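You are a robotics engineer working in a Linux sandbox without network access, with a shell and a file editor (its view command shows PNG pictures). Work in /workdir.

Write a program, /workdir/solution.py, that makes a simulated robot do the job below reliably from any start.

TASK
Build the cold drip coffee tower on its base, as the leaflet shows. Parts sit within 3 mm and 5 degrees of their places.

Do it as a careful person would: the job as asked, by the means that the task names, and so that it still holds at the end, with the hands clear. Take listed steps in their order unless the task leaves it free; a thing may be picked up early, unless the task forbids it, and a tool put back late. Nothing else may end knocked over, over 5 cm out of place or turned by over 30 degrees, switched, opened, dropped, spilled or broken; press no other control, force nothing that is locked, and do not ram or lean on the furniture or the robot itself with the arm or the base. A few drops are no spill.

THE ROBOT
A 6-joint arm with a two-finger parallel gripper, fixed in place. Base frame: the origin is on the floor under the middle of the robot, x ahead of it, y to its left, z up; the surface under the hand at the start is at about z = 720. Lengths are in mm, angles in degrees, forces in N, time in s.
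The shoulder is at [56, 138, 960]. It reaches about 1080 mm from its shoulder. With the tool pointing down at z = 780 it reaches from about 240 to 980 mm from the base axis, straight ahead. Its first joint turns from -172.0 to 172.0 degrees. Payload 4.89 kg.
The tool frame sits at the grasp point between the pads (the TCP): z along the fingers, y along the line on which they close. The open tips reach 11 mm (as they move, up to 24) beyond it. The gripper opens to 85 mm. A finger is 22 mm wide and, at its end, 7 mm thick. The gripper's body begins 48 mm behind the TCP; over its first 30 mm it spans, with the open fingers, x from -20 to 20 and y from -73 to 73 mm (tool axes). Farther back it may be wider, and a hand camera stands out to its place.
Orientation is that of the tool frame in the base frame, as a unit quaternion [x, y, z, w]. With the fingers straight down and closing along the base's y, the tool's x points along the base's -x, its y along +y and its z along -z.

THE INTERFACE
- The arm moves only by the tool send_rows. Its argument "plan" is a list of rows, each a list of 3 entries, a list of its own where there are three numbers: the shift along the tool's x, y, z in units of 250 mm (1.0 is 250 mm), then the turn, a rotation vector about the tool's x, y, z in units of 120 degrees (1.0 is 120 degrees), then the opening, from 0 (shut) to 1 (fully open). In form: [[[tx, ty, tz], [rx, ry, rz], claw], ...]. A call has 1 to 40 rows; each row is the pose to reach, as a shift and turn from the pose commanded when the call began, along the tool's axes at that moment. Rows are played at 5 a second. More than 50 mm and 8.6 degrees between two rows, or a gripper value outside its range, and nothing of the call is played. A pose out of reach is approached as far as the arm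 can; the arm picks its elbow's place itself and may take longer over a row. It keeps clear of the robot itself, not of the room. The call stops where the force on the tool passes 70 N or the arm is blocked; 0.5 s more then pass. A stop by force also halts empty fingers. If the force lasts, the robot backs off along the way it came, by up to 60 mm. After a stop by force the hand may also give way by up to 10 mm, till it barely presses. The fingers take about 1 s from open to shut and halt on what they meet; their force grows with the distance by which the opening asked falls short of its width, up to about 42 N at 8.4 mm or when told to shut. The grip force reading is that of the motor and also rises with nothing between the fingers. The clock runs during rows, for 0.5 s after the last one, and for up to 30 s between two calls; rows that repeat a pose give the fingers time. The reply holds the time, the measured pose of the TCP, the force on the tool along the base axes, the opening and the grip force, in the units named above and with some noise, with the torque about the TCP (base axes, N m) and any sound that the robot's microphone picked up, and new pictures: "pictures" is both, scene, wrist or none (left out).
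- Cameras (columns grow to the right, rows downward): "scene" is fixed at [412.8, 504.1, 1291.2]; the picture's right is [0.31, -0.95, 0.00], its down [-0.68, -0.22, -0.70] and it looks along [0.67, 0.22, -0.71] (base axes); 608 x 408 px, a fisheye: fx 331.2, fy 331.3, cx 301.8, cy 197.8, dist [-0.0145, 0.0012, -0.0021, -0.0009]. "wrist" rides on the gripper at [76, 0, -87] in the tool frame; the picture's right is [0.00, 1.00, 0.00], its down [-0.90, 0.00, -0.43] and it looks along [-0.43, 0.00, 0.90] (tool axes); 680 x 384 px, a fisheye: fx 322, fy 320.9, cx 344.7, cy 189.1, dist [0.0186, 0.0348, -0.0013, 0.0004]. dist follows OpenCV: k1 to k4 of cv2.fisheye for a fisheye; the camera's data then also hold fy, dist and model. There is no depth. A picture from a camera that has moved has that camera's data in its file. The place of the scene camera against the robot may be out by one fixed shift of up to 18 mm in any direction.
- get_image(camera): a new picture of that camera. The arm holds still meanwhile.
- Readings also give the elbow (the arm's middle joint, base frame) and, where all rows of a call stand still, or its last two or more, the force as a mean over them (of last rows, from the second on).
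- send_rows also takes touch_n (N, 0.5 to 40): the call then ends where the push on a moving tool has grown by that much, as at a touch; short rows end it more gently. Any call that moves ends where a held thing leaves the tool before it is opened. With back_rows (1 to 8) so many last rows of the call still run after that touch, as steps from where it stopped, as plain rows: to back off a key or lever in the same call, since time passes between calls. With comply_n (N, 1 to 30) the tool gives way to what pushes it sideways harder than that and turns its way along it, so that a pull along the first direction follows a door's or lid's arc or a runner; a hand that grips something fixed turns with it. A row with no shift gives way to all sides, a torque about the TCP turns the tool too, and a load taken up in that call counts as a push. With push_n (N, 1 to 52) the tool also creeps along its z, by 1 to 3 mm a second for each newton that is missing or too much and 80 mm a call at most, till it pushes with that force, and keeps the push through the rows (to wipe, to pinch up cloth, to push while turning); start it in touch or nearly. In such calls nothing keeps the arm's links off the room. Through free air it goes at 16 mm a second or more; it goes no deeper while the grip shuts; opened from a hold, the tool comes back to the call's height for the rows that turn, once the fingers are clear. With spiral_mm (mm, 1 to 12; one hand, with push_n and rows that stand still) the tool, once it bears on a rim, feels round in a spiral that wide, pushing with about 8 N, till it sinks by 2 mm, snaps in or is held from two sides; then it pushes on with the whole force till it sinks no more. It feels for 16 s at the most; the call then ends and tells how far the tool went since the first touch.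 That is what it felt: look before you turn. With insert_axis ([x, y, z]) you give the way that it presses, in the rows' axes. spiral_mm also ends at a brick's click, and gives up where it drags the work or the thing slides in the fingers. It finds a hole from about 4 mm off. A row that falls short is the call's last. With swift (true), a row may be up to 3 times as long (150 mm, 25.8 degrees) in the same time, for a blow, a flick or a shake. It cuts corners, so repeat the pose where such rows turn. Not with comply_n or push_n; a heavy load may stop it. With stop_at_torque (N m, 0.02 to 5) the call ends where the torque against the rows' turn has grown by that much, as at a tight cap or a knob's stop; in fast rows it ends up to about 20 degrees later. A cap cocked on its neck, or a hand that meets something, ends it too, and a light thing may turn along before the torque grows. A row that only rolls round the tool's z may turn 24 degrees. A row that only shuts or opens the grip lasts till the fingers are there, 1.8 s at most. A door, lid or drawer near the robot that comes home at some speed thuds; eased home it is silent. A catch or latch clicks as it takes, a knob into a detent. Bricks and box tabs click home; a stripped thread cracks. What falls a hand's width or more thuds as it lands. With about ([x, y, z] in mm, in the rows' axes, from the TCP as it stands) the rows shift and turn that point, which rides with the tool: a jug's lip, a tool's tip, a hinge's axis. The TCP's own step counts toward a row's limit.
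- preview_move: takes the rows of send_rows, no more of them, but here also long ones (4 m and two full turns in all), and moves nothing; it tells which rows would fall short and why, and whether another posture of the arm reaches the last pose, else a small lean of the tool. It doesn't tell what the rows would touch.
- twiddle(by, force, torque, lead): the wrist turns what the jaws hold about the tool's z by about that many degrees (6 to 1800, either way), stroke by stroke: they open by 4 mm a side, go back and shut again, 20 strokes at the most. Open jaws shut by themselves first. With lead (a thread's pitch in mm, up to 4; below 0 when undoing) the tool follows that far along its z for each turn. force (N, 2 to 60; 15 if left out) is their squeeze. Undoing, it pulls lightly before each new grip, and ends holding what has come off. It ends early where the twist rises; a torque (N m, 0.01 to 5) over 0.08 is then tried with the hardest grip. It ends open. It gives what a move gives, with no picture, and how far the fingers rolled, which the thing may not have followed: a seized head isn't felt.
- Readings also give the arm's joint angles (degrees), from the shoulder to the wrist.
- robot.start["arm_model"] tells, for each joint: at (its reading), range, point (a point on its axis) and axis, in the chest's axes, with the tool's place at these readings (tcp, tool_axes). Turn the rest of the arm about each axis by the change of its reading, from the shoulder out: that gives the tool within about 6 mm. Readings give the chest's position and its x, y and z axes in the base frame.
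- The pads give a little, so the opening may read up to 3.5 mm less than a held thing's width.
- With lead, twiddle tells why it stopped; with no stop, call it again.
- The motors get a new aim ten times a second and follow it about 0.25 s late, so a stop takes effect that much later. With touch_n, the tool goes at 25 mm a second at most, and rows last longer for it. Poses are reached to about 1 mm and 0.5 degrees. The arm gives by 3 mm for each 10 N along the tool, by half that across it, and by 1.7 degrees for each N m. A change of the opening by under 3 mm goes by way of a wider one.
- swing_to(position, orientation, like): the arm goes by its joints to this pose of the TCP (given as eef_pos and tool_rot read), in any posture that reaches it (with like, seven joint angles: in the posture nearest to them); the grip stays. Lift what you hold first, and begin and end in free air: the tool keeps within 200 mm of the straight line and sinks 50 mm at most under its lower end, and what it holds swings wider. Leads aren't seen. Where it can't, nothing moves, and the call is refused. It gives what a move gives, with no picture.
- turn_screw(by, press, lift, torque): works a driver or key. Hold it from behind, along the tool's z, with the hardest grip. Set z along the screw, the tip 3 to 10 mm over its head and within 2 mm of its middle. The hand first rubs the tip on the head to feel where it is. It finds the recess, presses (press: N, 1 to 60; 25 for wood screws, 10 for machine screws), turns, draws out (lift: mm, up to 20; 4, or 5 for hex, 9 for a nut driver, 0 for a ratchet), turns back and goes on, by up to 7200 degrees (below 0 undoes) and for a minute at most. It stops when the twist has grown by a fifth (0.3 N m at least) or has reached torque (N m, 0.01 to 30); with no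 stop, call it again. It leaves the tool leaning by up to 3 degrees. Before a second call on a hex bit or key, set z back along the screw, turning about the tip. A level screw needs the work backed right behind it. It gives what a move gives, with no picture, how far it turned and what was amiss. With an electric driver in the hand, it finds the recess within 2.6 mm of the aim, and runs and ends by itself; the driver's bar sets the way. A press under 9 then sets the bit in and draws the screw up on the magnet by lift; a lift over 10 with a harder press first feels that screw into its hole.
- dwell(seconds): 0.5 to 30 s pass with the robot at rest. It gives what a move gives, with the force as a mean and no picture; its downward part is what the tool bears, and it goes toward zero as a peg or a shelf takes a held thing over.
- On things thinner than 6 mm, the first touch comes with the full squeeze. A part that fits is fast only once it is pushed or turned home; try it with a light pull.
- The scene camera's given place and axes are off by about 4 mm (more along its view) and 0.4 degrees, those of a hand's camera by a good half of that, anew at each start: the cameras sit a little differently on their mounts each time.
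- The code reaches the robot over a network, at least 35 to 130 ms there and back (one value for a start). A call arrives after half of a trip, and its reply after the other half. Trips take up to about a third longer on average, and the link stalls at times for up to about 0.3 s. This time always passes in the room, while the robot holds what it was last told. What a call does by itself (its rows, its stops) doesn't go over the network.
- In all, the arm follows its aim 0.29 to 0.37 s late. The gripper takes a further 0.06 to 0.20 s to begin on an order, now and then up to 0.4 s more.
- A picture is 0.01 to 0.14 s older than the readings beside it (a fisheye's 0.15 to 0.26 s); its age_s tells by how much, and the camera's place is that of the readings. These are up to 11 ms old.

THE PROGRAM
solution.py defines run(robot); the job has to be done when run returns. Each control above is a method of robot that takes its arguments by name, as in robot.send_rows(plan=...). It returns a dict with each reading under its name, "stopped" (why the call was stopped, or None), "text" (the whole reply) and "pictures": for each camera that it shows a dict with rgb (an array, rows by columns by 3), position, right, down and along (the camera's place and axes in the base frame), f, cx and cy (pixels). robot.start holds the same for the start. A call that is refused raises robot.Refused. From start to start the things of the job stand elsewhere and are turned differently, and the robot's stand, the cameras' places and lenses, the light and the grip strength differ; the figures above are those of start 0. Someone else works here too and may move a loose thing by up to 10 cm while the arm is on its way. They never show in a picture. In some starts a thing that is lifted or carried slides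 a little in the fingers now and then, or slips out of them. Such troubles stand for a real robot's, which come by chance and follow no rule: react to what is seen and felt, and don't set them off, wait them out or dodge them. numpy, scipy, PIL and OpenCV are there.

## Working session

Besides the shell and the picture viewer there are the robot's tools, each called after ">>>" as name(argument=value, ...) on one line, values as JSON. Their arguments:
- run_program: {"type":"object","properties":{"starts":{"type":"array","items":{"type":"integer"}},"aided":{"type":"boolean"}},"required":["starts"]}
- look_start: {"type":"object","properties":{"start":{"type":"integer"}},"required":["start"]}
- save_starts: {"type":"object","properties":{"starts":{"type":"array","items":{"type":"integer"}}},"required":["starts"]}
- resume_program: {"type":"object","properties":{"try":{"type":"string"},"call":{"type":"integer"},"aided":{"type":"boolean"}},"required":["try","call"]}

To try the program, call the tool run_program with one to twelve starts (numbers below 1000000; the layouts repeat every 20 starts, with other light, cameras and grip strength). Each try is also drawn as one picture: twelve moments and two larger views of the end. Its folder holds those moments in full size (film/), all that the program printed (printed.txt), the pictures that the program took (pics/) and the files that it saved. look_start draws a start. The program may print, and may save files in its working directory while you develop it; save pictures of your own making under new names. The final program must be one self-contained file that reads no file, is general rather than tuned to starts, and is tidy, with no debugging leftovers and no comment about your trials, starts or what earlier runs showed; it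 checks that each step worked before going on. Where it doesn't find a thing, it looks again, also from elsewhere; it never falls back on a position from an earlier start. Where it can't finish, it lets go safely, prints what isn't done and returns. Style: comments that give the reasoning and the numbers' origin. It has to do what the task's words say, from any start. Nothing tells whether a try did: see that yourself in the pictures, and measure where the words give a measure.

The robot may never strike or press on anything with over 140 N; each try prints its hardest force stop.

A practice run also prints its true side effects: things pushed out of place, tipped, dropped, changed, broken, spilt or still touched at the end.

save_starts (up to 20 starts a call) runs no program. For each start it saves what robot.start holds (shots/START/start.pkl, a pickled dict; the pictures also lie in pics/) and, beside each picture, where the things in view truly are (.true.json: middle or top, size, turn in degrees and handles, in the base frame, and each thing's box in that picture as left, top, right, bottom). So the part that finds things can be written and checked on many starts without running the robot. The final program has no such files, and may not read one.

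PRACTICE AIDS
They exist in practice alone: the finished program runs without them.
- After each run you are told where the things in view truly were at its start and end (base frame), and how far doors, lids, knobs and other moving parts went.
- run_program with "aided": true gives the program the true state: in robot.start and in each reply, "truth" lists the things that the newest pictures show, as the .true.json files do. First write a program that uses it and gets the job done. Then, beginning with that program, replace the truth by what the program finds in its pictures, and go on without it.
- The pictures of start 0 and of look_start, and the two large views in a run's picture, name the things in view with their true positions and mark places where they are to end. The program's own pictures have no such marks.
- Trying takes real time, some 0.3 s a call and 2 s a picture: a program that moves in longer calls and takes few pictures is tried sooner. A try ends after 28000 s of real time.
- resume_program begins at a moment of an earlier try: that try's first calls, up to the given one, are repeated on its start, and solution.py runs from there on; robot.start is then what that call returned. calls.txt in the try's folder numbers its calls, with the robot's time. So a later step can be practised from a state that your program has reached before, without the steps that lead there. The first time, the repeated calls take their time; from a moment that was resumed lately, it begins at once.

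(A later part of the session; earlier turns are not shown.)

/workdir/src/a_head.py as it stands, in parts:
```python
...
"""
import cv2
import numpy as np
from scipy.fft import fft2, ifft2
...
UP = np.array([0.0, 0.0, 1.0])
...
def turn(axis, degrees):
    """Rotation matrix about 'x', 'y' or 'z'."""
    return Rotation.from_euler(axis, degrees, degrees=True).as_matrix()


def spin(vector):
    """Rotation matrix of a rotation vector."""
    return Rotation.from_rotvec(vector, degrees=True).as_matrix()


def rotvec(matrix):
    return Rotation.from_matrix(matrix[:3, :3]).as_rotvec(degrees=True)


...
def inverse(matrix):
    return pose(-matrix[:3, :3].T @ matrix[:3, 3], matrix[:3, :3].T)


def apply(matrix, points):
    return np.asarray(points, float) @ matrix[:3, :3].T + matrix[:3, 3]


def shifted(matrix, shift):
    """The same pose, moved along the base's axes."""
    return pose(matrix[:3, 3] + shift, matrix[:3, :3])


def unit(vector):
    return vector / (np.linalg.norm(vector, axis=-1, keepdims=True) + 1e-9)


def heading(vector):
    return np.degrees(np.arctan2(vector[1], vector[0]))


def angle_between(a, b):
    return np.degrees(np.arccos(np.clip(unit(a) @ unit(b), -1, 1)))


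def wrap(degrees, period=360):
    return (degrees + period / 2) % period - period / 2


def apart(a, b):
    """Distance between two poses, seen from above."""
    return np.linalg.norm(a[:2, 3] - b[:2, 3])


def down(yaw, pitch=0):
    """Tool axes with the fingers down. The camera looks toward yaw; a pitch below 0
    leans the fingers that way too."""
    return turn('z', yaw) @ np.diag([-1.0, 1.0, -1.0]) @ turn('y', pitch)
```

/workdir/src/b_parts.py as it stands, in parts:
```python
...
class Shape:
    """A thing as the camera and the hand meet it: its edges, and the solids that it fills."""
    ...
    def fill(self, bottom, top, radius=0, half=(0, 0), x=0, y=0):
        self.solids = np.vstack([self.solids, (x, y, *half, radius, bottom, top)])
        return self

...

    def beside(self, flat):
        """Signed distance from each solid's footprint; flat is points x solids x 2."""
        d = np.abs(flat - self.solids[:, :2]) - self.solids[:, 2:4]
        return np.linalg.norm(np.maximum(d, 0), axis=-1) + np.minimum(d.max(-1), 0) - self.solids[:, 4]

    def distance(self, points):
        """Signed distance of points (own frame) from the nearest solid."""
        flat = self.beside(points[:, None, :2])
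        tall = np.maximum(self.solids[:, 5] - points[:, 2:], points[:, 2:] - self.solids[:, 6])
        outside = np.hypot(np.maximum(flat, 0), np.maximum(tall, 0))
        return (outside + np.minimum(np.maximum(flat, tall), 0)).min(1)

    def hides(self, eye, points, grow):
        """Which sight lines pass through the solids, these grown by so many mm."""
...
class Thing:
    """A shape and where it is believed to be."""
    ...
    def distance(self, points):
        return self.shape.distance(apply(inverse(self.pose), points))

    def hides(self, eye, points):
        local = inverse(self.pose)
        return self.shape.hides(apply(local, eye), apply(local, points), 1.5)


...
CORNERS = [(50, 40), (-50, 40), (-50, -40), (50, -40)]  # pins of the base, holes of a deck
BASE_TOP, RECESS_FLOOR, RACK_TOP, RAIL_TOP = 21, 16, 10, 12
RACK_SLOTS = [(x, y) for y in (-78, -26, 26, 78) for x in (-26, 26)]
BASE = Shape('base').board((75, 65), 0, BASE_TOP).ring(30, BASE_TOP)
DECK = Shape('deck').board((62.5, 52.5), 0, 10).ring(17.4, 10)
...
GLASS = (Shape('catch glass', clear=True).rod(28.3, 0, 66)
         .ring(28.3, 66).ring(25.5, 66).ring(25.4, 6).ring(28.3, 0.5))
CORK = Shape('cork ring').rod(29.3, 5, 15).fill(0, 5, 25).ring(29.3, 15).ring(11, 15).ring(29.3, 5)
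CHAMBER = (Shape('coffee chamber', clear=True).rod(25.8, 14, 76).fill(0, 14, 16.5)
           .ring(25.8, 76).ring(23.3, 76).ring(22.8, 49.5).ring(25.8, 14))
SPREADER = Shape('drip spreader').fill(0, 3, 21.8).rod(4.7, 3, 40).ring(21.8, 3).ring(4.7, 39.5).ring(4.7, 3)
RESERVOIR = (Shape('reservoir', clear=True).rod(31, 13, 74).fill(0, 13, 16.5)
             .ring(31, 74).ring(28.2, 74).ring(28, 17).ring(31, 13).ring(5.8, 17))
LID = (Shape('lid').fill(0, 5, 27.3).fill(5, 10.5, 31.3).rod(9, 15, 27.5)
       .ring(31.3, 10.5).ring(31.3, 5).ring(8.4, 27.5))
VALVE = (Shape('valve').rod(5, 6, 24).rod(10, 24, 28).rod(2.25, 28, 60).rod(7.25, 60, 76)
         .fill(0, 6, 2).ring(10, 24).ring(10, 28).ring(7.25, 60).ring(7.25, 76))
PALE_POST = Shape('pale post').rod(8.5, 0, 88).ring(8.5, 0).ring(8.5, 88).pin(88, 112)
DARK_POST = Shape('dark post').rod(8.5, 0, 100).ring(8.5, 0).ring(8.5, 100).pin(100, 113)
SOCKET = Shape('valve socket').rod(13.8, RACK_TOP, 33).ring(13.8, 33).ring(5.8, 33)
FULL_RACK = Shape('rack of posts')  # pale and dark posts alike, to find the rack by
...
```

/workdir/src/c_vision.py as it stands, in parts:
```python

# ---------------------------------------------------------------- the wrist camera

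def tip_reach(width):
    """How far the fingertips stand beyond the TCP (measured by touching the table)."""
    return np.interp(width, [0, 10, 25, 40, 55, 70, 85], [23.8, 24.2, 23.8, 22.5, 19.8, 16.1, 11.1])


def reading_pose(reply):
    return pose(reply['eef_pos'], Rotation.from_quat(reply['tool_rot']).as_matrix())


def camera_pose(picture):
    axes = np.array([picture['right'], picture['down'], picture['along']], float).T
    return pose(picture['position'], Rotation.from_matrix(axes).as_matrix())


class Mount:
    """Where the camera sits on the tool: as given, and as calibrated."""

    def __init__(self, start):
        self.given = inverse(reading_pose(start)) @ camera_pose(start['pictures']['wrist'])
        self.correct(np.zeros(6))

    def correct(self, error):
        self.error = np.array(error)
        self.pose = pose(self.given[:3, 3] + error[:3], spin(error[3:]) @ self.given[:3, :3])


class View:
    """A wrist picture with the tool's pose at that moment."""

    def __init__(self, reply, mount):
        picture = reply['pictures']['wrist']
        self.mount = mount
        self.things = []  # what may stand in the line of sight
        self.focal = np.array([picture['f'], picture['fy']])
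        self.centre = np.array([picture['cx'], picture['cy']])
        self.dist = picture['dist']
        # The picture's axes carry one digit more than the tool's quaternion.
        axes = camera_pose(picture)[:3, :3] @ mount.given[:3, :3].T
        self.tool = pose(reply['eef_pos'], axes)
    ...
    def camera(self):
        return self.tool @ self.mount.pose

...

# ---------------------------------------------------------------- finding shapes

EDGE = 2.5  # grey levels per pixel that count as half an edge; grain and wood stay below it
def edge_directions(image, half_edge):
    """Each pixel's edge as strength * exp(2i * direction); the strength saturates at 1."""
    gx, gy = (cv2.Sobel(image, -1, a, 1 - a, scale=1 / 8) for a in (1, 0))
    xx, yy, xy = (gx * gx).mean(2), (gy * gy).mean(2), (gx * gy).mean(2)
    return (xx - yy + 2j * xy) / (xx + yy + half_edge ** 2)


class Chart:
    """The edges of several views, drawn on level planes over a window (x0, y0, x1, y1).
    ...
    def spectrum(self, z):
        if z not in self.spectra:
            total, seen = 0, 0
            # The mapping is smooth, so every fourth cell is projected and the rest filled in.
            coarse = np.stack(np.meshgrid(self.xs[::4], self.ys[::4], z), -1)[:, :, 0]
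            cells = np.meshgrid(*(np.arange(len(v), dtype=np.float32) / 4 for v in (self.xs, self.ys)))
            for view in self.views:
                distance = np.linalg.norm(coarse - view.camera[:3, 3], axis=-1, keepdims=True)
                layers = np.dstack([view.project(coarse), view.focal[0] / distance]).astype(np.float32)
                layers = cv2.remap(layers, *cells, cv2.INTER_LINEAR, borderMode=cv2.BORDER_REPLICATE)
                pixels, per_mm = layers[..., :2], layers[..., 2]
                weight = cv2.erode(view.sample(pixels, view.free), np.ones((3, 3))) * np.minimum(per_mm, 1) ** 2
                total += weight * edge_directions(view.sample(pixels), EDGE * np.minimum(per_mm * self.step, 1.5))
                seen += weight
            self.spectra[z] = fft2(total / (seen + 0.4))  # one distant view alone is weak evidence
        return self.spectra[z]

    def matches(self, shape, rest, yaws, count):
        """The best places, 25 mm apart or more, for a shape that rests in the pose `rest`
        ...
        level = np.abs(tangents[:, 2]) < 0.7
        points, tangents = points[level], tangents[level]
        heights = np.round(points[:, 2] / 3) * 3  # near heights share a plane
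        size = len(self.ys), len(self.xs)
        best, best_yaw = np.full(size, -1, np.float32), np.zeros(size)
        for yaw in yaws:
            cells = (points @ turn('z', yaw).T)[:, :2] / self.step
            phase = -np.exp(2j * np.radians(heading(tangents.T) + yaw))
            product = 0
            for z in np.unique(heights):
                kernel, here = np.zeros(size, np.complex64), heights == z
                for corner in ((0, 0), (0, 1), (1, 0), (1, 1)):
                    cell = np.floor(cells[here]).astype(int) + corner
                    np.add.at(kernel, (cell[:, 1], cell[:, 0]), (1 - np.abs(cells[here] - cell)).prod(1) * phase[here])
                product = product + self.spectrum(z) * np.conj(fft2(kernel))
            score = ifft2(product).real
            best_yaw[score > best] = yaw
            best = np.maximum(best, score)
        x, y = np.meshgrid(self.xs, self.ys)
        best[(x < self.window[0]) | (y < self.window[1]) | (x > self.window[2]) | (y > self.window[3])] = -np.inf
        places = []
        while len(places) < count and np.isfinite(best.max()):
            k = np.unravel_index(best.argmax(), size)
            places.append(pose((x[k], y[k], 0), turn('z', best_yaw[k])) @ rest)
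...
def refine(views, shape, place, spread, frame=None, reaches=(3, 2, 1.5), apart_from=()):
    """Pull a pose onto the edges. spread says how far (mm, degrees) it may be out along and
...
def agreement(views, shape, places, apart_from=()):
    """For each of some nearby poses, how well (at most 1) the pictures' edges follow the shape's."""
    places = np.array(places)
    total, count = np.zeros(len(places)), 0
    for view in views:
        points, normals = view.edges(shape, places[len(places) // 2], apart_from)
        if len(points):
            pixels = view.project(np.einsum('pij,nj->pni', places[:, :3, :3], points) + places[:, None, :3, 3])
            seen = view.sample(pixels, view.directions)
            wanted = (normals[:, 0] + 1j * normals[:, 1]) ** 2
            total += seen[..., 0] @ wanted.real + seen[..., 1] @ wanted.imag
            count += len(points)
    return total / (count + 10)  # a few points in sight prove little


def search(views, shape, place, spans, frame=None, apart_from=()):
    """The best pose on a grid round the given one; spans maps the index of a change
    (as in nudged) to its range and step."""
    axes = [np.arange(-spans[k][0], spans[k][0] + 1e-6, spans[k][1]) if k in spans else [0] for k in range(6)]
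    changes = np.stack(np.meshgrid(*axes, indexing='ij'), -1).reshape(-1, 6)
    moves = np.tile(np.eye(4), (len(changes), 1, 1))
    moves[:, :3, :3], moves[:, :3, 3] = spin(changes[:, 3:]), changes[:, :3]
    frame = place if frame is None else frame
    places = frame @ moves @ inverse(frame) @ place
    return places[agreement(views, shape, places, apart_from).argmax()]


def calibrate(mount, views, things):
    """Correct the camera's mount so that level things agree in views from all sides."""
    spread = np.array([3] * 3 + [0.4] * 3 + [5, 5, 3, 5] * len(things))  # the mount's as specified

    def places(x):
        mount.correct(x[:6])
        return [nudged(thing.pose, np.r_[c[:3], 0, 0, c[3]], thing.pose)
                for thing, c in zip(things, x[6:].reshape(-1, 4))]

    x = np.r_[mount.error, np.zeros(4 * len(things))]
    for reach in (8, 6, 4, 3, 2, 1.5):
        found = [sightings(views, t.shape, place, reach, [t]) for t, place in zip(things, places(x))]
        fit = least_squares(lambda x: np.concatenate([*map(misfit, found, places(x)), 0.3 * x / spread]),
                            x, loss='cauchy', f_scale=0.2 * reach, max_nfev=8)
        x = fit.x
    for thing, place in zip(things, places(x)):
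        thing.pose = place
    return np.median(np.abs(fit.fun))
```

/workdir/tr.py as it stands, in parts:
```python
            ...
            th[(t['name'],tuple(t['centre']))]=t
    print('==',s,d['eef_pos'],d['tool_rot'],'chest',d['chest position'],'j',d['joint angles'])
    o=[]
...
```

```bash
cd /workdir && python3 - <<'E'
s=open('/workdir/src/c_vision.py').read()
tail=s[s.index("# ---------------------------------------------------------------- finding shapes"):]
tail=tail.replace("view.camera[:3, 3]","view.eye[:3, 3]").replace("view.focal[0]","view.camera.focal[0]")
tail=tail.replace("def calibrate(mount, views, things):","def calibrate(camera, views, things):").replace("mount.correct(","camera.correct(").replace("mount.error","camera.error")
head='''

# ---------------------------------------------------------------- the wrist camera

def tip_reach(width):
    """How far the fingertips stand beyond the TCP (measured by touching the table)."""
    return np.interp(width, [0, 10, 25, 40, 55, 70, 85], [23.8, 24.2, 23.8, 22.5, 19.8, 16.1, 11.1])


def reading_pose(reply):
    return pose(reply['eef_pos'], Rotation.from_quat(reply['tool_rot']).as_matrix())


def picture_pose(picture):
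    axes = np.array([picture['right'], picture['down'], picture['along']], float).T
    return pose(picture['position'], Rotation.from_matrix(axes).as_matrix())


class Camera:
    """The wrist camera's lens, and its mount on the tool: as given, and as calibrated."""

    def __init__(self, start):
        picture = start['pictures']['wrist']
        self.focal = np.array([picture['f'], picture['fy']])
        self.centre = np.array([picture['cx'], picture['cy']])
        self.dist, self.size = picture['dist'], picture['rgb'].shape[:2]
        self.given = inverse(reading_pose(start)) @ picture_pose(picture)
        self.correct(np.zeros(6))

    def correct(self, error):
        self.error, self.masks = np.array(error), {}
        self.mount = pose(self.given[:3, 3] + error[:3], spin(error[3:]) @ self.given[:3, :3])

    def project(self, points, eye):
        """Pixels of points for the camera at the pose eye (OpenCV's fisheye model)."""
        q = (points - eye[:3, 3]) @ eye[:3, :3]
        side = np.hypot(q[..., 0], q[..., 1]) + 1e-9
        theta = np.minimum(np.arctan2(side, q[..., 2]), 1.4)  # far outside the picture already
        bent = theta * (1 + theta ** 2 * np.polyval(self.dist[::-1], theta ** 2))
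        return q[..., :2] * (bent / side)[..., None] * self.focal + self.centre

    def mask(self, width):
        """1 where the picture shows the room, 0 at its border, dark corners and the fingers."""
        width = round(width)
        if width not in self.masks:
            mask = np.zeros(self.size, np.float32)
            cv2.circle(mask, tuple(self.centre.astype(int).tolist()), int(1.12 * self.focal[0]), 1, -1)
            mask[:5] = mask[-5:] = mask[:, :5] = mask[:, -5:] = 0
            tip, pad = tip_reach(width), width / 2
            finger = [(11, pad, tip - 2), (11, pad + 7, tip - 2), (11, pad + 12, tip - 11),
                      (11, pad + 12, tip - 45), (11, pad, tip - 45)]
            knuckle = [(14, pad, tip - 39), (14, pad + 33, tip - 43), (18, 5, -68), (18, 76, -68)]
            for side, section in product((1, -1), (finger, knuckle)):
                corners = np.array([(x * s, y * side, z) for x, y, z in section for s in (1, -1)])
                between = (corners[:, None] + corners[None]).reshape(-1, 3) / 2  # the lens bends edges
                hull = cv2.convexHull(np.round(self.project(between, self.mount)).astype(np.int32))
                cv2.fillConvexPoly(mask, hull, 0)
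                cv2.polylines(mask, [hull], True, 0, 7)
            self.masks[width] = mask
        return self.masks[width]


class Sight:
    """What the camera can see from a pose of the tool, past the fingers and the known things."""

    def __init__(self, camera, tool, width, things):
        self.camera, self.tool, self.free = camera, tool, camera.mask(width)
        self.screens = {thing: Thing(thing.shape, thing.pose) for thing in things}

    @property
    def eye(self):
        return self.tool @ self.camera.mount

    def project(self, points):
        return self.camera.project(points, self.eye)

    def sees(self, points, apart_from=()):
        if len(points) == 0:
            return np.zeros(0, bool)
        free = sample(self.free, self.project(points)[None])[0] > 0.99
        for thing, screen in self.screens.items():
            if thing not in apart_from and free.any():
                free[free] = ~screen.hides(self.eye[:3, 3], points[free])
        return free

    def edges(self, shape, place, apart_from=()):
        """Edge points (own frame) of a shape at this place that should show, and the edges'
        normals in the picture."""
        points, tangents = shape.edges(apply(inverse(place), self.eye[:3, 3]))
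        showing = self.sees(apply(place, points), apart_from)
        points, tangents = points[showing], tangents[showing]
        along = unit(self.project(apply(place, points + 0.1 * tangents)) - self.project(apply(place, points)))
        return points, along[:, ::-1] * (1, -1)


class View(Sight):
    """A picture that was taken."""

    def __init__(self, camera, reply, things=()):
        picture = reply['pictures']['wrist']
        # The picture's axes carry one digit more than the tool's quaternion.
        tool = pose(reply['eef_pos'], picture_pose(picture)[:3, :3] @ camera.given[:3, :3].T)
        super().__init__(camera, tool, reply['width'], [t for t in things if not t.shape.clear])
        self.image = cv2.GaussianBlur(picture['rgb'].astype(np.float32), (0, 0), 0.7)
        directions = edge_directions(self.image, EDGE)
        self.directions = np.dstack([directions.real, directions.imag]).astype(np.float32)

    def colours(self, points, apart_from=()):
        """RGB at those of the points that are in sight."""
        return sample(self.image, self.project(points)[None])[0][self.sees(points, apart_from)]


def sample(layer, pixels):
    pixels = pixels.astype(np.float32)
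    return cv2.remap(layer, pixels[..., 0], pixels[..., 1], cv2.INTER_LINEAR)


'''
tail=tail.replace("view.sample(pixels, view.free)","sample(view.free, pixels)").replace("view.sample(pixels, view.directions)","sample(view.directions, pixels)").replace("view.sample(","sample(view.image, ")
tail=tail.replace("            product = 0\n","            total = 0\n").replace("product = product + self.spectrum","total = total + self.spectrum").replace("ifft2(product)","ifft2(total)")
open('/workdir/src/c_vision.py','w').write(head+tail)
s=open('/workdir/src/a_head.py').read()
s=s.replace('import cv2\n','from collections import namedtuple\nfrom itertools import product\n\nimport cv2\n')
open('/workdir/src/a_head.py','w').write(s)
E
cat > src/d_arm.py <<'E'


# ---------------------------------------------------------------- the arm

# Link lengths from robot.start["arm_model"]: upper arm, forearm, the wrist's offset to the
# left of the arm's plane, the wrist's middle link, and from the last joint to the TCP.
UPPER_ARM, FOREARM, OFFSET, WRIST, HAND = 425, 392, 134, 100, 242
LINK_RADIUS = 58  # the wrist's housings measure about 42; the rest is margin


def hand_spheres(width):
    """The hand as spheres (x, y, z, radius) in the tool frame; the fingers as bare points."""
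    tip, pad = tip_reach(width), width / 2
    half = [(x, pad + out, tip - back, 0) for x in (-11, 0, 11)
            for out, back in ((0, 0), (7, 0), (0, 13), (11.5, 13), (11.5, 26), (11.5, 40))]
    half += [(x, pad + 19, tip - 55, 14) for x in (-5, 5)]
    half += [(0, 22, -70, 22), (0, 38 + width / 5, -70, 22)]
    middle = [(0, 0, -70, 22), (0, 0, -112, 46), (0, 0, -155, 48), (45, 0, -110, 28), (78, 0, -102, 32)]
    return np.array(half + [(x, -y, z, r) for x, y, z, r in half] + middle)


class Arm:
    """Moves the hand, and tells where it has room to."""

    def __init__(self, robot):
        self.robot, self.reply = robot, robot.start
        self.aim = self.tool  # the pose last commanded, from which rows count
        self.opening = self.width
        self.shoulder = np.add(robot.start['chest position'], robot.start['arm_model']['point'][0])

    @property
    def tool(self):
        return reading_pose(self.reply)

    @property
    def width(self):
        return self.reply['width']

    def plane(self, tool):
        """Heading of the arm's plane for this pose of the tool."""
        out = apply(tool, (0, 0, -HAND)) - self.shoulder
        return heading(out) - np.degrees(np.arcsin(OFFSET / max(np.hypot(*out[:2]), OFFSET)))

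    def links(self, tool):
        """Points along wrist and forearm in the start's posture; None where that can't reach."""
        wrist, left = apply(tool, (0, 0, -HAND)), turn('z', self.plane(tool))[:, 1]
        back = np.cross(left, tool[:3, 2])
        bend = wrist + WRIST * unit(back)
        span = bend - OFFSET * left - self.shoulder
        length = np.linalg.norm(span)
        # Keep off the stretched and the folded elbow, the wrist's singularity and the roll's stop.
        if (not 190 < length < UPPER_ARM + FOREARM - 8 or np.linalg.norm(back) < 0.35
                or np.hypot(*(wrist - self.shoulder)[:2]) < 230 or angle_between(back, tool[:3, 0]) > 166):
            return None
        along = (UPPER_ARM ** 2 - FOREARM ** 2 + length ** 2) / (2 * length)
        elbow = along * unit(span) + np.sqrt(UPPER_ARM ** 2 - along ** 2) * np.cross(unit(span), left)
        joints = [apply(tool, (0, 0, 45 - HAND)), wrist, bend, self.shoulder + span, self.shoulder + elbow]
        return np.vstack([np.linspace(a, b, n) for a, b, n in zip(joints, joints[1:], (2, 3, 4, 9))])

    def room(self, tools, width, things, table, load=None):
        """The least gap to the things over these poses; load: points (tool frame) of what is held.
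        The fingers' height over the table is the caller's care."""
        hand, spheres = hand_spheres(width), []
        if load is not None:
            hand = np.vstack([hand, np.c_[load, np.zeros(len(load))]])
        for tool in tools:
            links = self.links(tool)
            if links is None:
                return -np.inf
            spheres += [np.c_[apply(tool, hand[:, :3]), hand[:, 3]], np.c_[links, np.full(len(links), LINK_RADIUS)]]
        centres, radii = np.split(np.vstack(spheres), [3], 1)
        gaps = [(centres[:, 2:] - radii - table)[radii > 0]]
        gaps += [thing.distance(centres) - radii[:, 0] for thing in things]
        return min(gap.min() for gap in gaps)

    def path(self, poses, step):
        """Poses along straight legs, each eased in and out. The yaw is counted from the arm's
        plane, so that the hand never turns through the roll's stop."""
        def split(tool):
            yaw = self.plane(tool) + wrap(heading(tool[:3, 1]) - 90 - self.plane(tool))
            return np.r_[tool[:3, 3], yaw, rotvec(down(yaw).T @ tool[:3, :3])]

        result, stances = [], [split(p) for p in poses]
        for a, way in zip(stances, np.diff(stances, axis=0)):
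            # Easing makes the middle 1.5 times as fast; a row may turn 8.6 degrees.
            count = 1.5 * max(np.linalg.norm(way[:3]) / step, (abs(way[3]) + np.linalg.norm(way[4:])) / 8.3)
            for t in np.linspace(0, 1, int(count) + 2)[1:]:
                v = a + way * t * t * (3 - 2 * t)
                result.append(pose(v[:3], down(v[3]) @ spin(v[4:])))
        return result

    def send(self, poses, **options):
        moves = [inverse(self.aim) @ p for p in poses]
        claw = float(np.clip(self.opening / 85, 0, 1))
        self.reply = self.robot.send_rows(
            plan=[[(m[:3, 3] / 250).tolist(), (rotvec(m) / 120).tolist(), claw] for m in moves], **options)
        self.aim = self.tool if self.reply['stopped'] else poses[-1]
        return not self.reply['stopped']

    def move(self, *poses, step=48):
        """Go through these poses. False if the call was stopped or the last one isn't reached."""
        rows = self.path([self.aim, *poses], step)
        while rows:
            # A call has 40 rows at most, and its turns must stay clear of half a turn.
            turned = [np.linalg.norm(rotvec(inverse(self.aim) @ p)) > 160 for p in rows[:40]]
            count = turned.index(True) if any(turned) else len(turned)
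            if not self.send(rows[:count]):
                return False
            rows = rows[count:]
        for _ in range(3):
            if self.error() < 1.5 or not self.send([self.aim]):
                break
        # Each move lands about 0.4 mm off at random, so a small error is only half believed.
        error, miss = self.error(), inverse(self.aim) @ self.tool
        self.aim = self.tool if error > 1.5 else self.aim @ pose(miss[:3, 3] / 2, spin(rotvec(miss) / 2))
        return error < 5

    def error(self):
        """How far the tool is from its aim; a degree counts as 2 mm."""
        miss = inverse(self.aim) @ self.tool
        return max(np.linalg.norm(miss[:3, 3]), 2 * np.linalg.norm(rotvec(miss)))

    def feel(self, goal, force=3):
        """Go slowly toward the goal; True if something stopped the tool on the way."""
        count = min(int(np.linalg.norm(goal[:3, 3] - self.aim[:3, 3]) / 4) + 1, 40)
        way = inverse(self.aim) @ goal
        return not self.send([self.aim @ pose(way[:3, 3] * t, spin(rotvec(way) * t))
                              for t in np.arange(1, count + 1) / count], touch_n=force)

    def grip(self, opening):
        self.opening = opening
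        self.send([self.aim] * 2)

    def picture(self):
        """A picture with the arm at rest: it is older than the readings that go with it."""
        for _ in range(3):
            before = self.tool
            self.send([self.aim], pictures='wrist')
            if np.linalg.norm(self.tool[:3, 3] - before[:3, 3]) < 1:
                break
        return self.reply
E
cat > src/e_task.py <<'E'


# ---------------------------------------------------------------- grips and seats

# width: what the pads close on. tip: height of the fingertips on the standing part.
# bite: how far above the fingertips the hold's middle lies.
Grip = namedtuple('Grip', 'width tip bite')
GRIPS = {GLASS: Grip(56.6, 38, 14), CORK: Grip(58.6, 5.5, 5), CHAMBER: Grip(51.6, 48, 14),
         SPREADER: Grip(9.4, 22, 9), RESERVOIR: Grip(62, 46, 14), LID: Grip(18, 14.5, 7),
         VALVE: Grip(14.5, 61.5, 7), PALE_POST: Grip(17, 62, 13), DARK_POST: Grip(17, 72, 14),
         # A deck is wider than the hand opens: one finger goes into its middle hole, where its
         # corners bear 13.5 from the centre, and the other onto a long side, 52.5 from it.
         DECK: Grip(39, -4, 9)}
YAWS = np.arange(0, 360, 15)
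HOVER = 105  # from this far above a grip, the camera has the part in the middle of its picture


def standing(place):
    return place[2, 2] > np.cos(np.radians(25))


def grips(part):
    """Ways to take a part, best first: each a list of poses of the tool that hold it alike."""
    grip = GRIPS[part.shape]
    reach = tip_reach(grip.width)
    if standing(part.pose):
        for pitch in (0, -8, 8, -16, 16, -26, 26, -38, 38):
            lean = np.radians(abs(pitch))
            height = grip.tip + grip.bite * np.cos(lean) + 11 * np.sin(lean)  # 11: half a finger
            for side in ((33, -33) if part.shape is DECK else (0,)):
                tool = pose((0, side, height), down(0, pitch)) @ pose((0, 0, grip.bite - reach))
                yield [part.pose @ pose(rotation=turn('z', yaw)) @ tool
                       for yaw in ((0, 180) if part.shape is DECK else YAWS)]
    else:
        # The fingers lean toward the part's foot, so that the hand can turn it upright within
        # its reach. The part's axis crosses the pads 6 to 12 mm above their lowest corner.
        middle = apply(part.pose, (0, 0, grip.tip + grip.bite))
        depth = min(grip.width / 2 - 1.2, 12)
        for lean, way in product((40, 30, 50, 20, 10, 0), (1, -1)):
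            sin, cos = np.sin(np.radians(lean)), np.cos(np.radians(lean))
            across = min(depth / (sin + 1e-9), 22) / 2
            contact = (way * (11 - across), 0, reach - (depth - across * sin) / cos)
            axes = down(heading(-way * part.pose[:3, 2]), -way * lean)
            yield [pose(middle, axes) @ pose(np.negative(contact))]


class Seat:
    """Where a part belongs: at a point of another part, or on the shoulders of four posts.
    entry: how far the part goes down from where it first can touch."""

    def __init__(self, supports, point, entry):
        self.supports, self.point, self.entry = supports, point, entry
        self.yaws = YAWS if len(supports) == 1 else (0, 180)

    @property
    def pose(self):
        points = np.array([apply(thing.pose, self.point) for thing in self.supports])
        if len(points) == 1:
            return pose(points[0])
        spokes = (points - points.mean(0))[:, :2] @ (1, 1j)
        yaw = np.angle(spokes @ np.conj(np.array(CORNERS) @ (1, 1j)), deg=True)
        return pose(points.mean(0), turn('z', yaw))


class Setback(Exception):
    """A step went wrong in a way that another try may mend."""


# ---------------------------------------------------------------- the job

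WORKTOP = (120, -220, 1080, 820)  # the part of the table that the arm reaches
LOOSE = (CORK, SPREADER, CHAMBER, RESERVOIR, GLASS, LID, VALVE)
LYING_VALVE = pose((-38, 0, 11.4), turn('y', 93.3))  # it rests on its collar and its knob
SURE = 0.42  # the agreement from which a close view confirms a part


class Builder:
    def __init__(self, robot):
        self.arm, self.camera = Arm(robot), Camera(robot.start)
        self.table = 720.0
        self.fixtures, self.loose, self.built = [], [], []
        self.held = self.hold = None  # the part in the hand, and its pose in the tool frame

    def things(self, *apart_from):
        return [t for t in self.fixtures + self.loose + self.built if t not in apart_from]

    # ---- moving

    def room(self, tools, width=None, apart_from=()):
        load = None if self.held is None else apply(self.hold, self.held.shape.hull())
        width = max(self.arm.width, self.arm.opening) if width is None else width
        return self.arm.room(tools, width, self.things(self.held, *apart_from), self.table, load)

    def raised(self, tool, level):
        """The pose lifted to this level, and drawn in as far as the arm's reach asks."""
        tool = shifted(tool, (level - tool[2, 3]) * UP)
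        inward = unit((self.arm.shoulder - tool[:3, 3]) * (1, 1, 0))
        options = (shifted(tool, pull * inward) for pull in range(0, 300, 25))
        return next((t for t in options if self.arm.links(t) is not None), tool)

    def travel(self, goal):
        """Go to a pose in free air, by the lowest way that keeps clear of everything."""
        start = self.arm.aim
        wanted = min(20, self.room([start]) - 1, self.room([goal]) - 1)
        level, tried = max(start[2, 3], goal[2, 3]), []
        for rise in (None, 0, 35, 70, 110, 160, 220, 290):
            way = [goal] if rise is None else [self.raised(start, level + rise), self.raised(goal, level + rise), goal]
            tried.append((self.room(self.arm.path([start, *way], 40)), way))
            if tried[-1][0] >= max(wanted, 0):
                break
        gap, way = max(tried, key=lambda entry: entry[0])
        if gap < min(wanted, 0):
            raise Setback('no free way')
        if not self.arm.move(*way):
            raise Setback(f"the arm fell short ({self.arm.reply['stopped']})")

    def rise(self, height, step=25):
        self.arm.move(shifted(self.arm.aim, height * UP), step=step)

    def look(self):
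        reply = self.arm.picture()
        if self.held is not None:
            self.held.pose = self.arm.tool @ self.hold
        return View(self.camera, reply, self.things())

    def look_from(self, tool):
        """A view from this pose, or from as little above it as the things round it allow."""
        options = (self.raised(tool, tool[2, 3] + rise) for rise in range(0, 300, 20))
        self.travel(next((t for t in options if self.room([t]) > 15), tool))
        return self.look()

    # ---- finding

    def survey(self, turned=0):
        """Views of the whole worktop from two arcs, 380 mm above it."""
        spots = [(400, 0), (400, 36), (400, 72), (690, 57), (690, 36), (690, 15), (690, -6)]
        views = []
        for radius, bearing in spots:
            eye = self.arm.shoulder * (1, 1, 0) + turn('z', bearing + turned) @ (radius, 0, self.table + 380)
            axes = down(bearing + turned, 10)
            views.append(self.look_from(pose(eye - axes @ self.camera.mount[:3, 3], axes)))
        return views

    def resting(self, shape):
        """How a loose part rests on the table, and the turns that tell its outline apart."""
        if shape is VALVE:
            return shifted(LYING_VALVE, self.table * UP), np.arange(0, 360, 6)
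        if shape is DECK:
            return pose((self.table + RAIL_TOP) * UP), np.arange(0, 180, 3)
        return pose(self.table * UP), np.arange(0, 180, 2) if shape in (BASE, FULL_RACK) else (0,)

    def candidates(self, chart, shape, count, apart_from=()):
        """Places in the chart's window that look like the shape, as (agreement, pose), best first."""
        rest, yaws = self.resting(shape)
        found = []
        for place in chart.matches(shape, rest, yaws, count):
            if looks_right(chart.views, shape, place, apart_from):
                spread = (2, 2, 0, 0, 0, 3 * (len(yaws) > 1))
                place = refine(chart.views, shape, place, spread, pose(place[:3, 3]), apart_from=apart_from)
                found.append((agreement(chart.views, shape, [place], apart_from)[0], place))
        return sorted(found, key=lambda entry: -entry[0])

    def taken(self, shape, place, apart_from=()):
        """Whether another known part is at this place."""
        middle = apply(place, shape.middle())[None]
        return any(t.distance(middle)[0] < 3 for t in self.loose + self.built if t not in apart_from)

    def take_stock(self):
        views = self.survey()
        chart = Chart(views, WORKTOP, 2, 130)
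        decks = [Thing(DECK, place) for _, place in self.candidates(chart, DECK, 4)[:2]]
        self.base = Thing(BASE, self.candidates(chart, BASE, 4)[0][1])
        rack = self.candidates(chart, FULL_RACK, 4)[0][1]
        self.loose, self.built = list(decks), [self.base]
        self.furnish(views, decks, rack)
        found = [(score, shape, place) for shape in LOOSE
                 for score, place in self.candidates(chart, shape, 40 if shape is VALVE else 5)]
        for score, shape, place in sorted(found, key=lambda entry: -entry[0]):
            if all(t.shape is not shape for t in self.loose) and not self.taken(shape, place):
                self.loose.append(Thing(shape, place))
        self.calibrate(views, decks)

    def furnish(self, views, decks, rack):
        """Enter the posts, and what stands round the rack and the decks."""
        ends = [search(views, SOCKET, rack @ pose((0, end * 132, 0)), {0: (6, 1), 1: (12, 1)}) for end in (1, -1)]
        end = int(np.argmax([agreement(views, SOCKET, [place])[0] for place in ends]))
        rack = rack @ pose(rotation=turn('z', 180 * end))
        self.socket = Thing(SOCKET, ends[end])
        posts = [Thing(PALE_POST, rack @ pose((*slot, RACK_TOP))) for slot in RACK_SLOTS]
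        shades = []
        for post in posts:
            body = apply(post.pose, [(0, 0, z) for z in range(20, 85, 5)])
            sights = [(v, Sight(self.camera, v.tool, 85, posts).sees(body, [post])) for v in views]
            shades.append(np.median(np.vstack([v.colours(body[clear]) for v, clear in sights if clear.any()])[:, 1]))
        for k in np.argsort(shades)[:4]:
            posts[k].shape = DARK_POST
        self.loose += posts
        middle = (decks[0].pose[:3, 3] + decks[1].pose[:3, 3]) / 2
        row = pose((*middle[:2], self.table), decks[0].pose[:3, :3])
        if row[:3, 1] @ (middle - self.arm.shoulder) < 0:
            row = row @ pose(rotation=turn('z', 180))
        self.fixtures = [self.socket, Thing(RACK, rack), Thing(RAILS, row),
                         Thing(LEAFLET, row @ pose((0, 78, 0), turn('x', -25)))]

    def calibrate(self, views, decks):
        """The camera's mount is a few mm out, the fits less than one. Views of a deck from
        three sides and two heights show by how much, and the table's height with it."""
        deck = min(decks, key=lambda t: np.linalg.norm(t.pose[:3, 3] - self.arm.shoulder))
        ahead = heading(deck.pose[:3, 3] - self.arm.shoulder) - 10
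        for yaw, height in ((-120, 150), (-120, 70), (0, 70), (0, 150), (120, 150), (120, 70)):
            views = views + [self.look_from(pose(deck.pose[:3, 3] + height * UP, down(ahead + yaw)))]
        calibrate(self.camera, views, decks)

    def spot(self, part, views, reach):
        """Find a loose part within reach of where it was; False if it isn't seen there."""
        if part.shape in (PALE_POST, DARK_POST):
            place = search(views, part.shape, part.pose, {0: (3, 1), 1: (3, 1), 3: (10, 2), 4: (10, 2)}, apart_from=[part])
            found = [(None, place)]
        else:
            x, y = apply(part.pose, part.shape.middle())[:2]
            chart = Chart(views, (x - reach, y - reach, x + reach, y + reach), 1, 90)
            found = self.candidates(chart, part.shape, 12 if part.shape is VALVE else 4, [part])
        for _, place in found:
            if not self.taken(part.shape, place, [part]):
                return self.measure(part, views, place)
        return False

    def measure(self, thing, views, place=None, shift=1.5):
        """Fit a thing closely; False, and no change, if the pictures don't show it there."""
        place = thing.pose if place is None else place
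        if thing.shape in (PALE_POST, DARK_POST):
            spread = (0.5, 0.5, 0, 2, 2, 0)
        else:
            spread = (shift, shift, 0, 0, 0, 1 * (thing.shape in (BASE, DECK) or not standing(place)))
        place = refine(views, thing.shape, place, spread, pose(place[:3, 3]), apart_from=[thing])
        if agreement(views, thing.shape, [place], [thing])[0] < SURE:
            return False
        thing.pose = place
        return True

    def seek(self, part, turned):
        """Look over the whole worktop for a part that isn't where it was."""
        self.loose.remove(part)
        views = self.survey(turned)
        found = self.candidates(Chart(views, WORKTOP, 2, 90), part.shape, 40 if part.shape is VALVE else 8)
        part.pose = next((place for _, place in found if not self.taken(part.shape, place)), part.pose)
        self.loose.append(part)

    # ---- taking

    def best_of(self, tools, width, apart_from=()):
        """Of poses to come down on, the one with most room, as (room, pose). 12 mm are room
        enough; then the one with the wrist nearest to the middle of its roll is best."""
        def roll(tool):
            return abs(wrap(heading(tool[:3, 1]) - 90 - self.arm.plane(tool)))

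        best = (-np.inf, None)
        for tool in sorted(tools, key=roll):
            way = [shifted(tool, height * UP) for height in (0, 20, 50, HOVER)]
            gap = self.arm.room(way, width, self.things(*apart_from), self.table)
            if gap > best[0] + 1:
                best = gap, tool
            if gap >= 12:
                break
        return best

    def places(self, hold, seat):
        return [seat.pose @ pose(rotation=turn('z', yaw)) @ inverse(hold) for yaw in seat.yaws]

    def choose_grip(self, part, seat):
        """A pose of the tool and an opening that have room both at the part and at its seat."""
        width, best = GRIPS[part.shape].width, (0, None, None)
        for tools in grips(part):
            for spare in (16, 8):
                gap, tool = self.best_of(tools, width + spare, [part])
                if gap > best[0] + 1:
                    places = self.places(inverse(tool) @ part.pose, seat)
                    gap = min(gap, self.best_of(places, width + 7, [part, *seat.supports[:len(seat.supports) == 1]])[0])
                    if gap > best[0] + 1:
                        best = gap, tool, width + spare
                if best[0] >= 5:
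                    return best[1:]
        if best[1] is None:
            raise Setback('no room to take it')
        return best[1:]

    def take(self, part, seat):
        grip = GRIPS[part.shape]
        for _ in range(4):
            tool, opening = self.choose_grip(part, seat)
            before, relative = part.pose, inverse(part.pose) @ tool
            self.arm.opening = 85
            self.travel(shifted(tool, HOVER * UP))
            views = [self.look()]
            if not self.spot(part, views, 125):
                raise Setback('not found')
            if apart(part.pose @ relative, tool) > 6:
                continue
            # Look again from just above it: that is more exact, and it may have been moved.
            top = apply(part.pose, part.shape.hull())[:, 2].max()
            above = top + 14 - apply(tool, (0, 0, tip_reach(opening)))[2]
            self.arm.opening = opening
            self.arm.move(shifted(part.pose @ relative, above * UP), step=30)
            views.append(self.look())
            if self.measure(part, views[1:]) and self.measure(part, views):
                break
            self.rise(HOVER - above)
        else:
            raise Setback('it does not stay put')
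        tool = part.pose @ relative
        self.arm.move(shifted(tool, above * UP))
        if self.arm.feel(tool) and self.arm.tool[2, 3] > tool[2, 3] + 2:
            self.rise(HOVER)
            raise Setback('the fingers met something')
        at = self.arm.tool
        self.arm.grip(0)
        if not grip.width - 5 < self.arm.width < grip.width + 2:
            self.arm.grip(opening)
            self.rise(HOVER)
            raise Setback('the fingers closed on something else')
        self.held, self.hold = part, inverse(at) @ part.pose
        self.hold[1, 3] = inverse(relative)[1, 3] + (self.hold - inverse(relative))[1, 3] * 0
        self.arm.move(shifted(self.arm.aim, 25 * UP), shifted(self.arm.aim, HOVER * UP), step=25)

    # ---- placing

    def check_hold(self, view):
        """See how the part sits in the fingers, where it may have slid."""
        part, grip = self.held, GRIPS[self.held.shape]
        if abs(self.arm.width - grip.width + 1.5) > 5:
            self.held = None
            raise Setback('it slipped out of the fingers')
        pads = view.tool @ pose((0, 0, tip_reach(grip.width) - grip.bite))
        expected = view.tool @ self.hold
        slid = search([view], part.shape, expected, {0: (6, 1), 2: (12, 1), 4: (12, 2)}, pads, [part])
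        fits = [refine([view], part.shape, expected, (0.5, 0.4, 0.3, 0.3, 0.5, 0), pads, apart_from=[part]),
                refine([view], part.shape, slid, (2, 0.4, 2, 0.5, 3, 0), pads, apart_from=[part])]
        kept, moved = (agreement([view], part.shape, [place], [part])[0] for place in fits)
        part.pose = fits[int(moved > kept + 0.06)]
        self.hold = inverse(view.tool) @ part.pose

    def viewpoint(self, goal, seat):
        """A pose near the seat from which the camera sees it past the part in the hand."""
        ahead, aside = unit(-goal[:3, 0] * (1, 1, 0)), goal[:3, 1]
        options = []
        for lift, forward, side in product((45, 90), (0, 35, 70), (0, 70, -70, 115, -115)):
            tool = shifted(goal, (seat.entry + lift) * UP + forward * ahead + side * aside)
            self.held.pose = tool @ self.hold
            sight = Sight(self.camera, tool, self.arm.width, [t for t in self.things() if t is self.held or not t.shape.clear])
            seen = sum(len(sight.edges(t.shape, t.pose, [t])[0]) for t in seat.supports)
            options.append((seen / np.sqrt(np.linalg.norm(sight.eye[:3, 3] - seat.pose[:3, 3])), tool))
        options.sort(key=lambda entry: -entry[0])
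        return next((tool for _, tool in options if self.room([tool]) > 15), shifted(goal, HOVER * UP))

    def put(self, seat):
        part, grip = self.held, GRIPS[self.held.shape]
        ignored = [part, *seat.supports[:len(seat.supports) == 1]]
        gap, goal = self.best_of(self.places(self.hold, seat), grip.width + 7, ignored)
        turned = inverse(seat.pose) @ goal @ self.hold
        self.travel(self.viewpoint(goal, seat))
        view = self.look()
        self.check_hold(view)
        for support in seat.supports:
            self.measure(support, [view], shift=0.7)

        def target():
            return seat.pose @ turned @ inverse(self.hold)

        self.travel(shifted(target(), (seat.entry + 22) * UP))
        self.check_hold(self.look())
        goal = target()
        for offset in [np.zeros(3)] + [turn('z', a) @ (r, 0, 0) for r in (1.1, 2.2) for a in range(0, 360, 60)]:
            self.arm.move(shifted(goal, offset + (seat.entry + 5) * UP), step=15)
            self.arm.feel(shifted(goal, offset - 3 * UP))
            short = self.arm.tool[2, 3] - goal[2, 3]
            if short < 2:
                break
            self.rise(seat.entry + 3 - short)
        else:
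            raise Setback('it does not go in')
        part.pose = seat.pose @ turned
        self.arm.grip(grip.width + 7)
        self.held = None
        self.arm.move(shifted(self.arm.aim, 30 * UP), shifted(self.arm.aim, (HOVER - 15) * UP), step=25)
        self.arm.opening = 85
        self.arm.grip(85)
        return self.measure(part, [self.look()], shift=0.7)

    def fit(self, shape, seat, keep_loose=False):
        """Bring a part of this shape to its seat."""
        part = min((t for t in self.loose if t.shape is shape), key=lambda t: np.linalg.norm(t.pose[:2, 3]))
        for attempt in range(4):
            try:
                self.take(part, seat)
                self.put(seat)
                break
            except Setback as setback:
                print(f'{shape.name}: {setback}')
                if self.held is not None:
                    raise
                if str(setback) == 'not found':
                    self.seek(part, 8 * attempt)
        else:
            raise Setback(shape.name)
        if not keep_loose:
            self.loose.remove(part)
            self.built.append(part)
        return part

    def build(self):
        self.take_stock()
        base = self.base
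        ahead = heading(base.pose[:3, 3] - self.arm.shoulder) - 10
        views = [self.look_from(pose(base.pose[:3, 3] + 125 * UP, down(ahead + yaw))) for yaw in (90, -90)]
        self.measure(base, views)
        glass = self.fit(GLASS, Seat([base], (0, 0, RECESS_FLOOR), 5))
        self.fit(CORK, Seat([glass], (0, 0, 61), 5))
        pale = [self.fit(PALE_POST, Seat([base], (*corner, BASE_TOP), 14)) for corner in CORNERS]
        deck = self.fit(DECK, Seat(pale, (0, 0, 88), 24))
        chamber = self.fit(CHAMBER, Seat([deck], (0, 0, 10 - 14), 14))
        self.fit(SPREADER, Seat([chamber], (0, 0, 49.5), 27))
        dark = [self.fit(DARK_POST, Seat([post], (0, 0, 98), 14)) for post in pale]
        deck = self.fit(DECK, Seat(dark, (0, 0, 100), 13))
        reservoir = self.fit(RESERVOIR, Seat([deck], (0, 0, 10 - 13), 13))
        self.fit(VALVE, Seat([self.socket], (0, 0, 33 - 24), 24), keep_loose=True)
        self.fit(VALVE, Seat([reservoir], (0, 0, 17 - 24), 81))
        self.fit(LID, Seat([reservoir], (0, 0, 74 - 5), 5))
        self.rise(60)


def run(robot):
    Builder(robot).build()
E
python3 - <<'E'
s=open('/workdir/src/b_parts.py').read()
s=s.replace('''    def beside(self, flat):''','''    def middle(self):
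        return np.array([0, 0, self.solids[:, 6].max() / 2])

    def hull(self):
        """Points round the top and the bottom of each solid."""
        a = np.arange(12) * np.pi / 6
        spokes = np.c_[np.cos(a), np.sin(a)]
        return np.array([(*((x, y) + radius * s + np.clip(2 * s, -1, 1) * (hx, hy)), z)
                         for x, y, hx, hy, radius, *levels in self.solids for z in levels for s in spokes])

    def beside(self, flat):''')
s+='''RACK = Shape('rack').fill(0, RACK_TOP, half=(42, 132), y=26)
for slot in RACK_SLOTS:
    RACK.fill(RACK_TOP, 24, 4, x=slot[0], y=slot[1])
RAILS = Shape('rails').fill(0, RAIL_TOP, half=(135, 4), y=25).fill(0, RAIL_TOP, half=(135, 4), y=-25)
LEAFLET = Shape('leaflet').fill(0, 330, half=(210, 10), y=10)
'''
open('/workdir/src/b_parts.py','w').write(s)
s=open('/workdir/src/c_vision.py').read()
s=s.replace('''def search(views,''','''def looks_right(views, shape, place, apart_from=()):
    """Straight edges abound, so the valve must also have its black knob and its brass needle."""
    if shape is not VALVE:
        return True
    knob, brass = (np.vstack([view.colours(apply(place, np.outer(zs, UP)), apart_from) for view in views])
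                   for zs in ((64, 68, 72), (10, 14, 18, 22, 26)))
    if len(knob) == 0 or len(brass) == 0:
        return False
    knob, brass = np.median(knob, 0), np.median(brass, 0)
    return knob.max() < 130 and knob[0] < 1.35 * knob[2] + 8 and brass[0] > 1.5 * brass[2] + 10


def search(views,''')
open('/workdir/src/c_vision.py','w').write(s)
E
```

```text
(no output)
```

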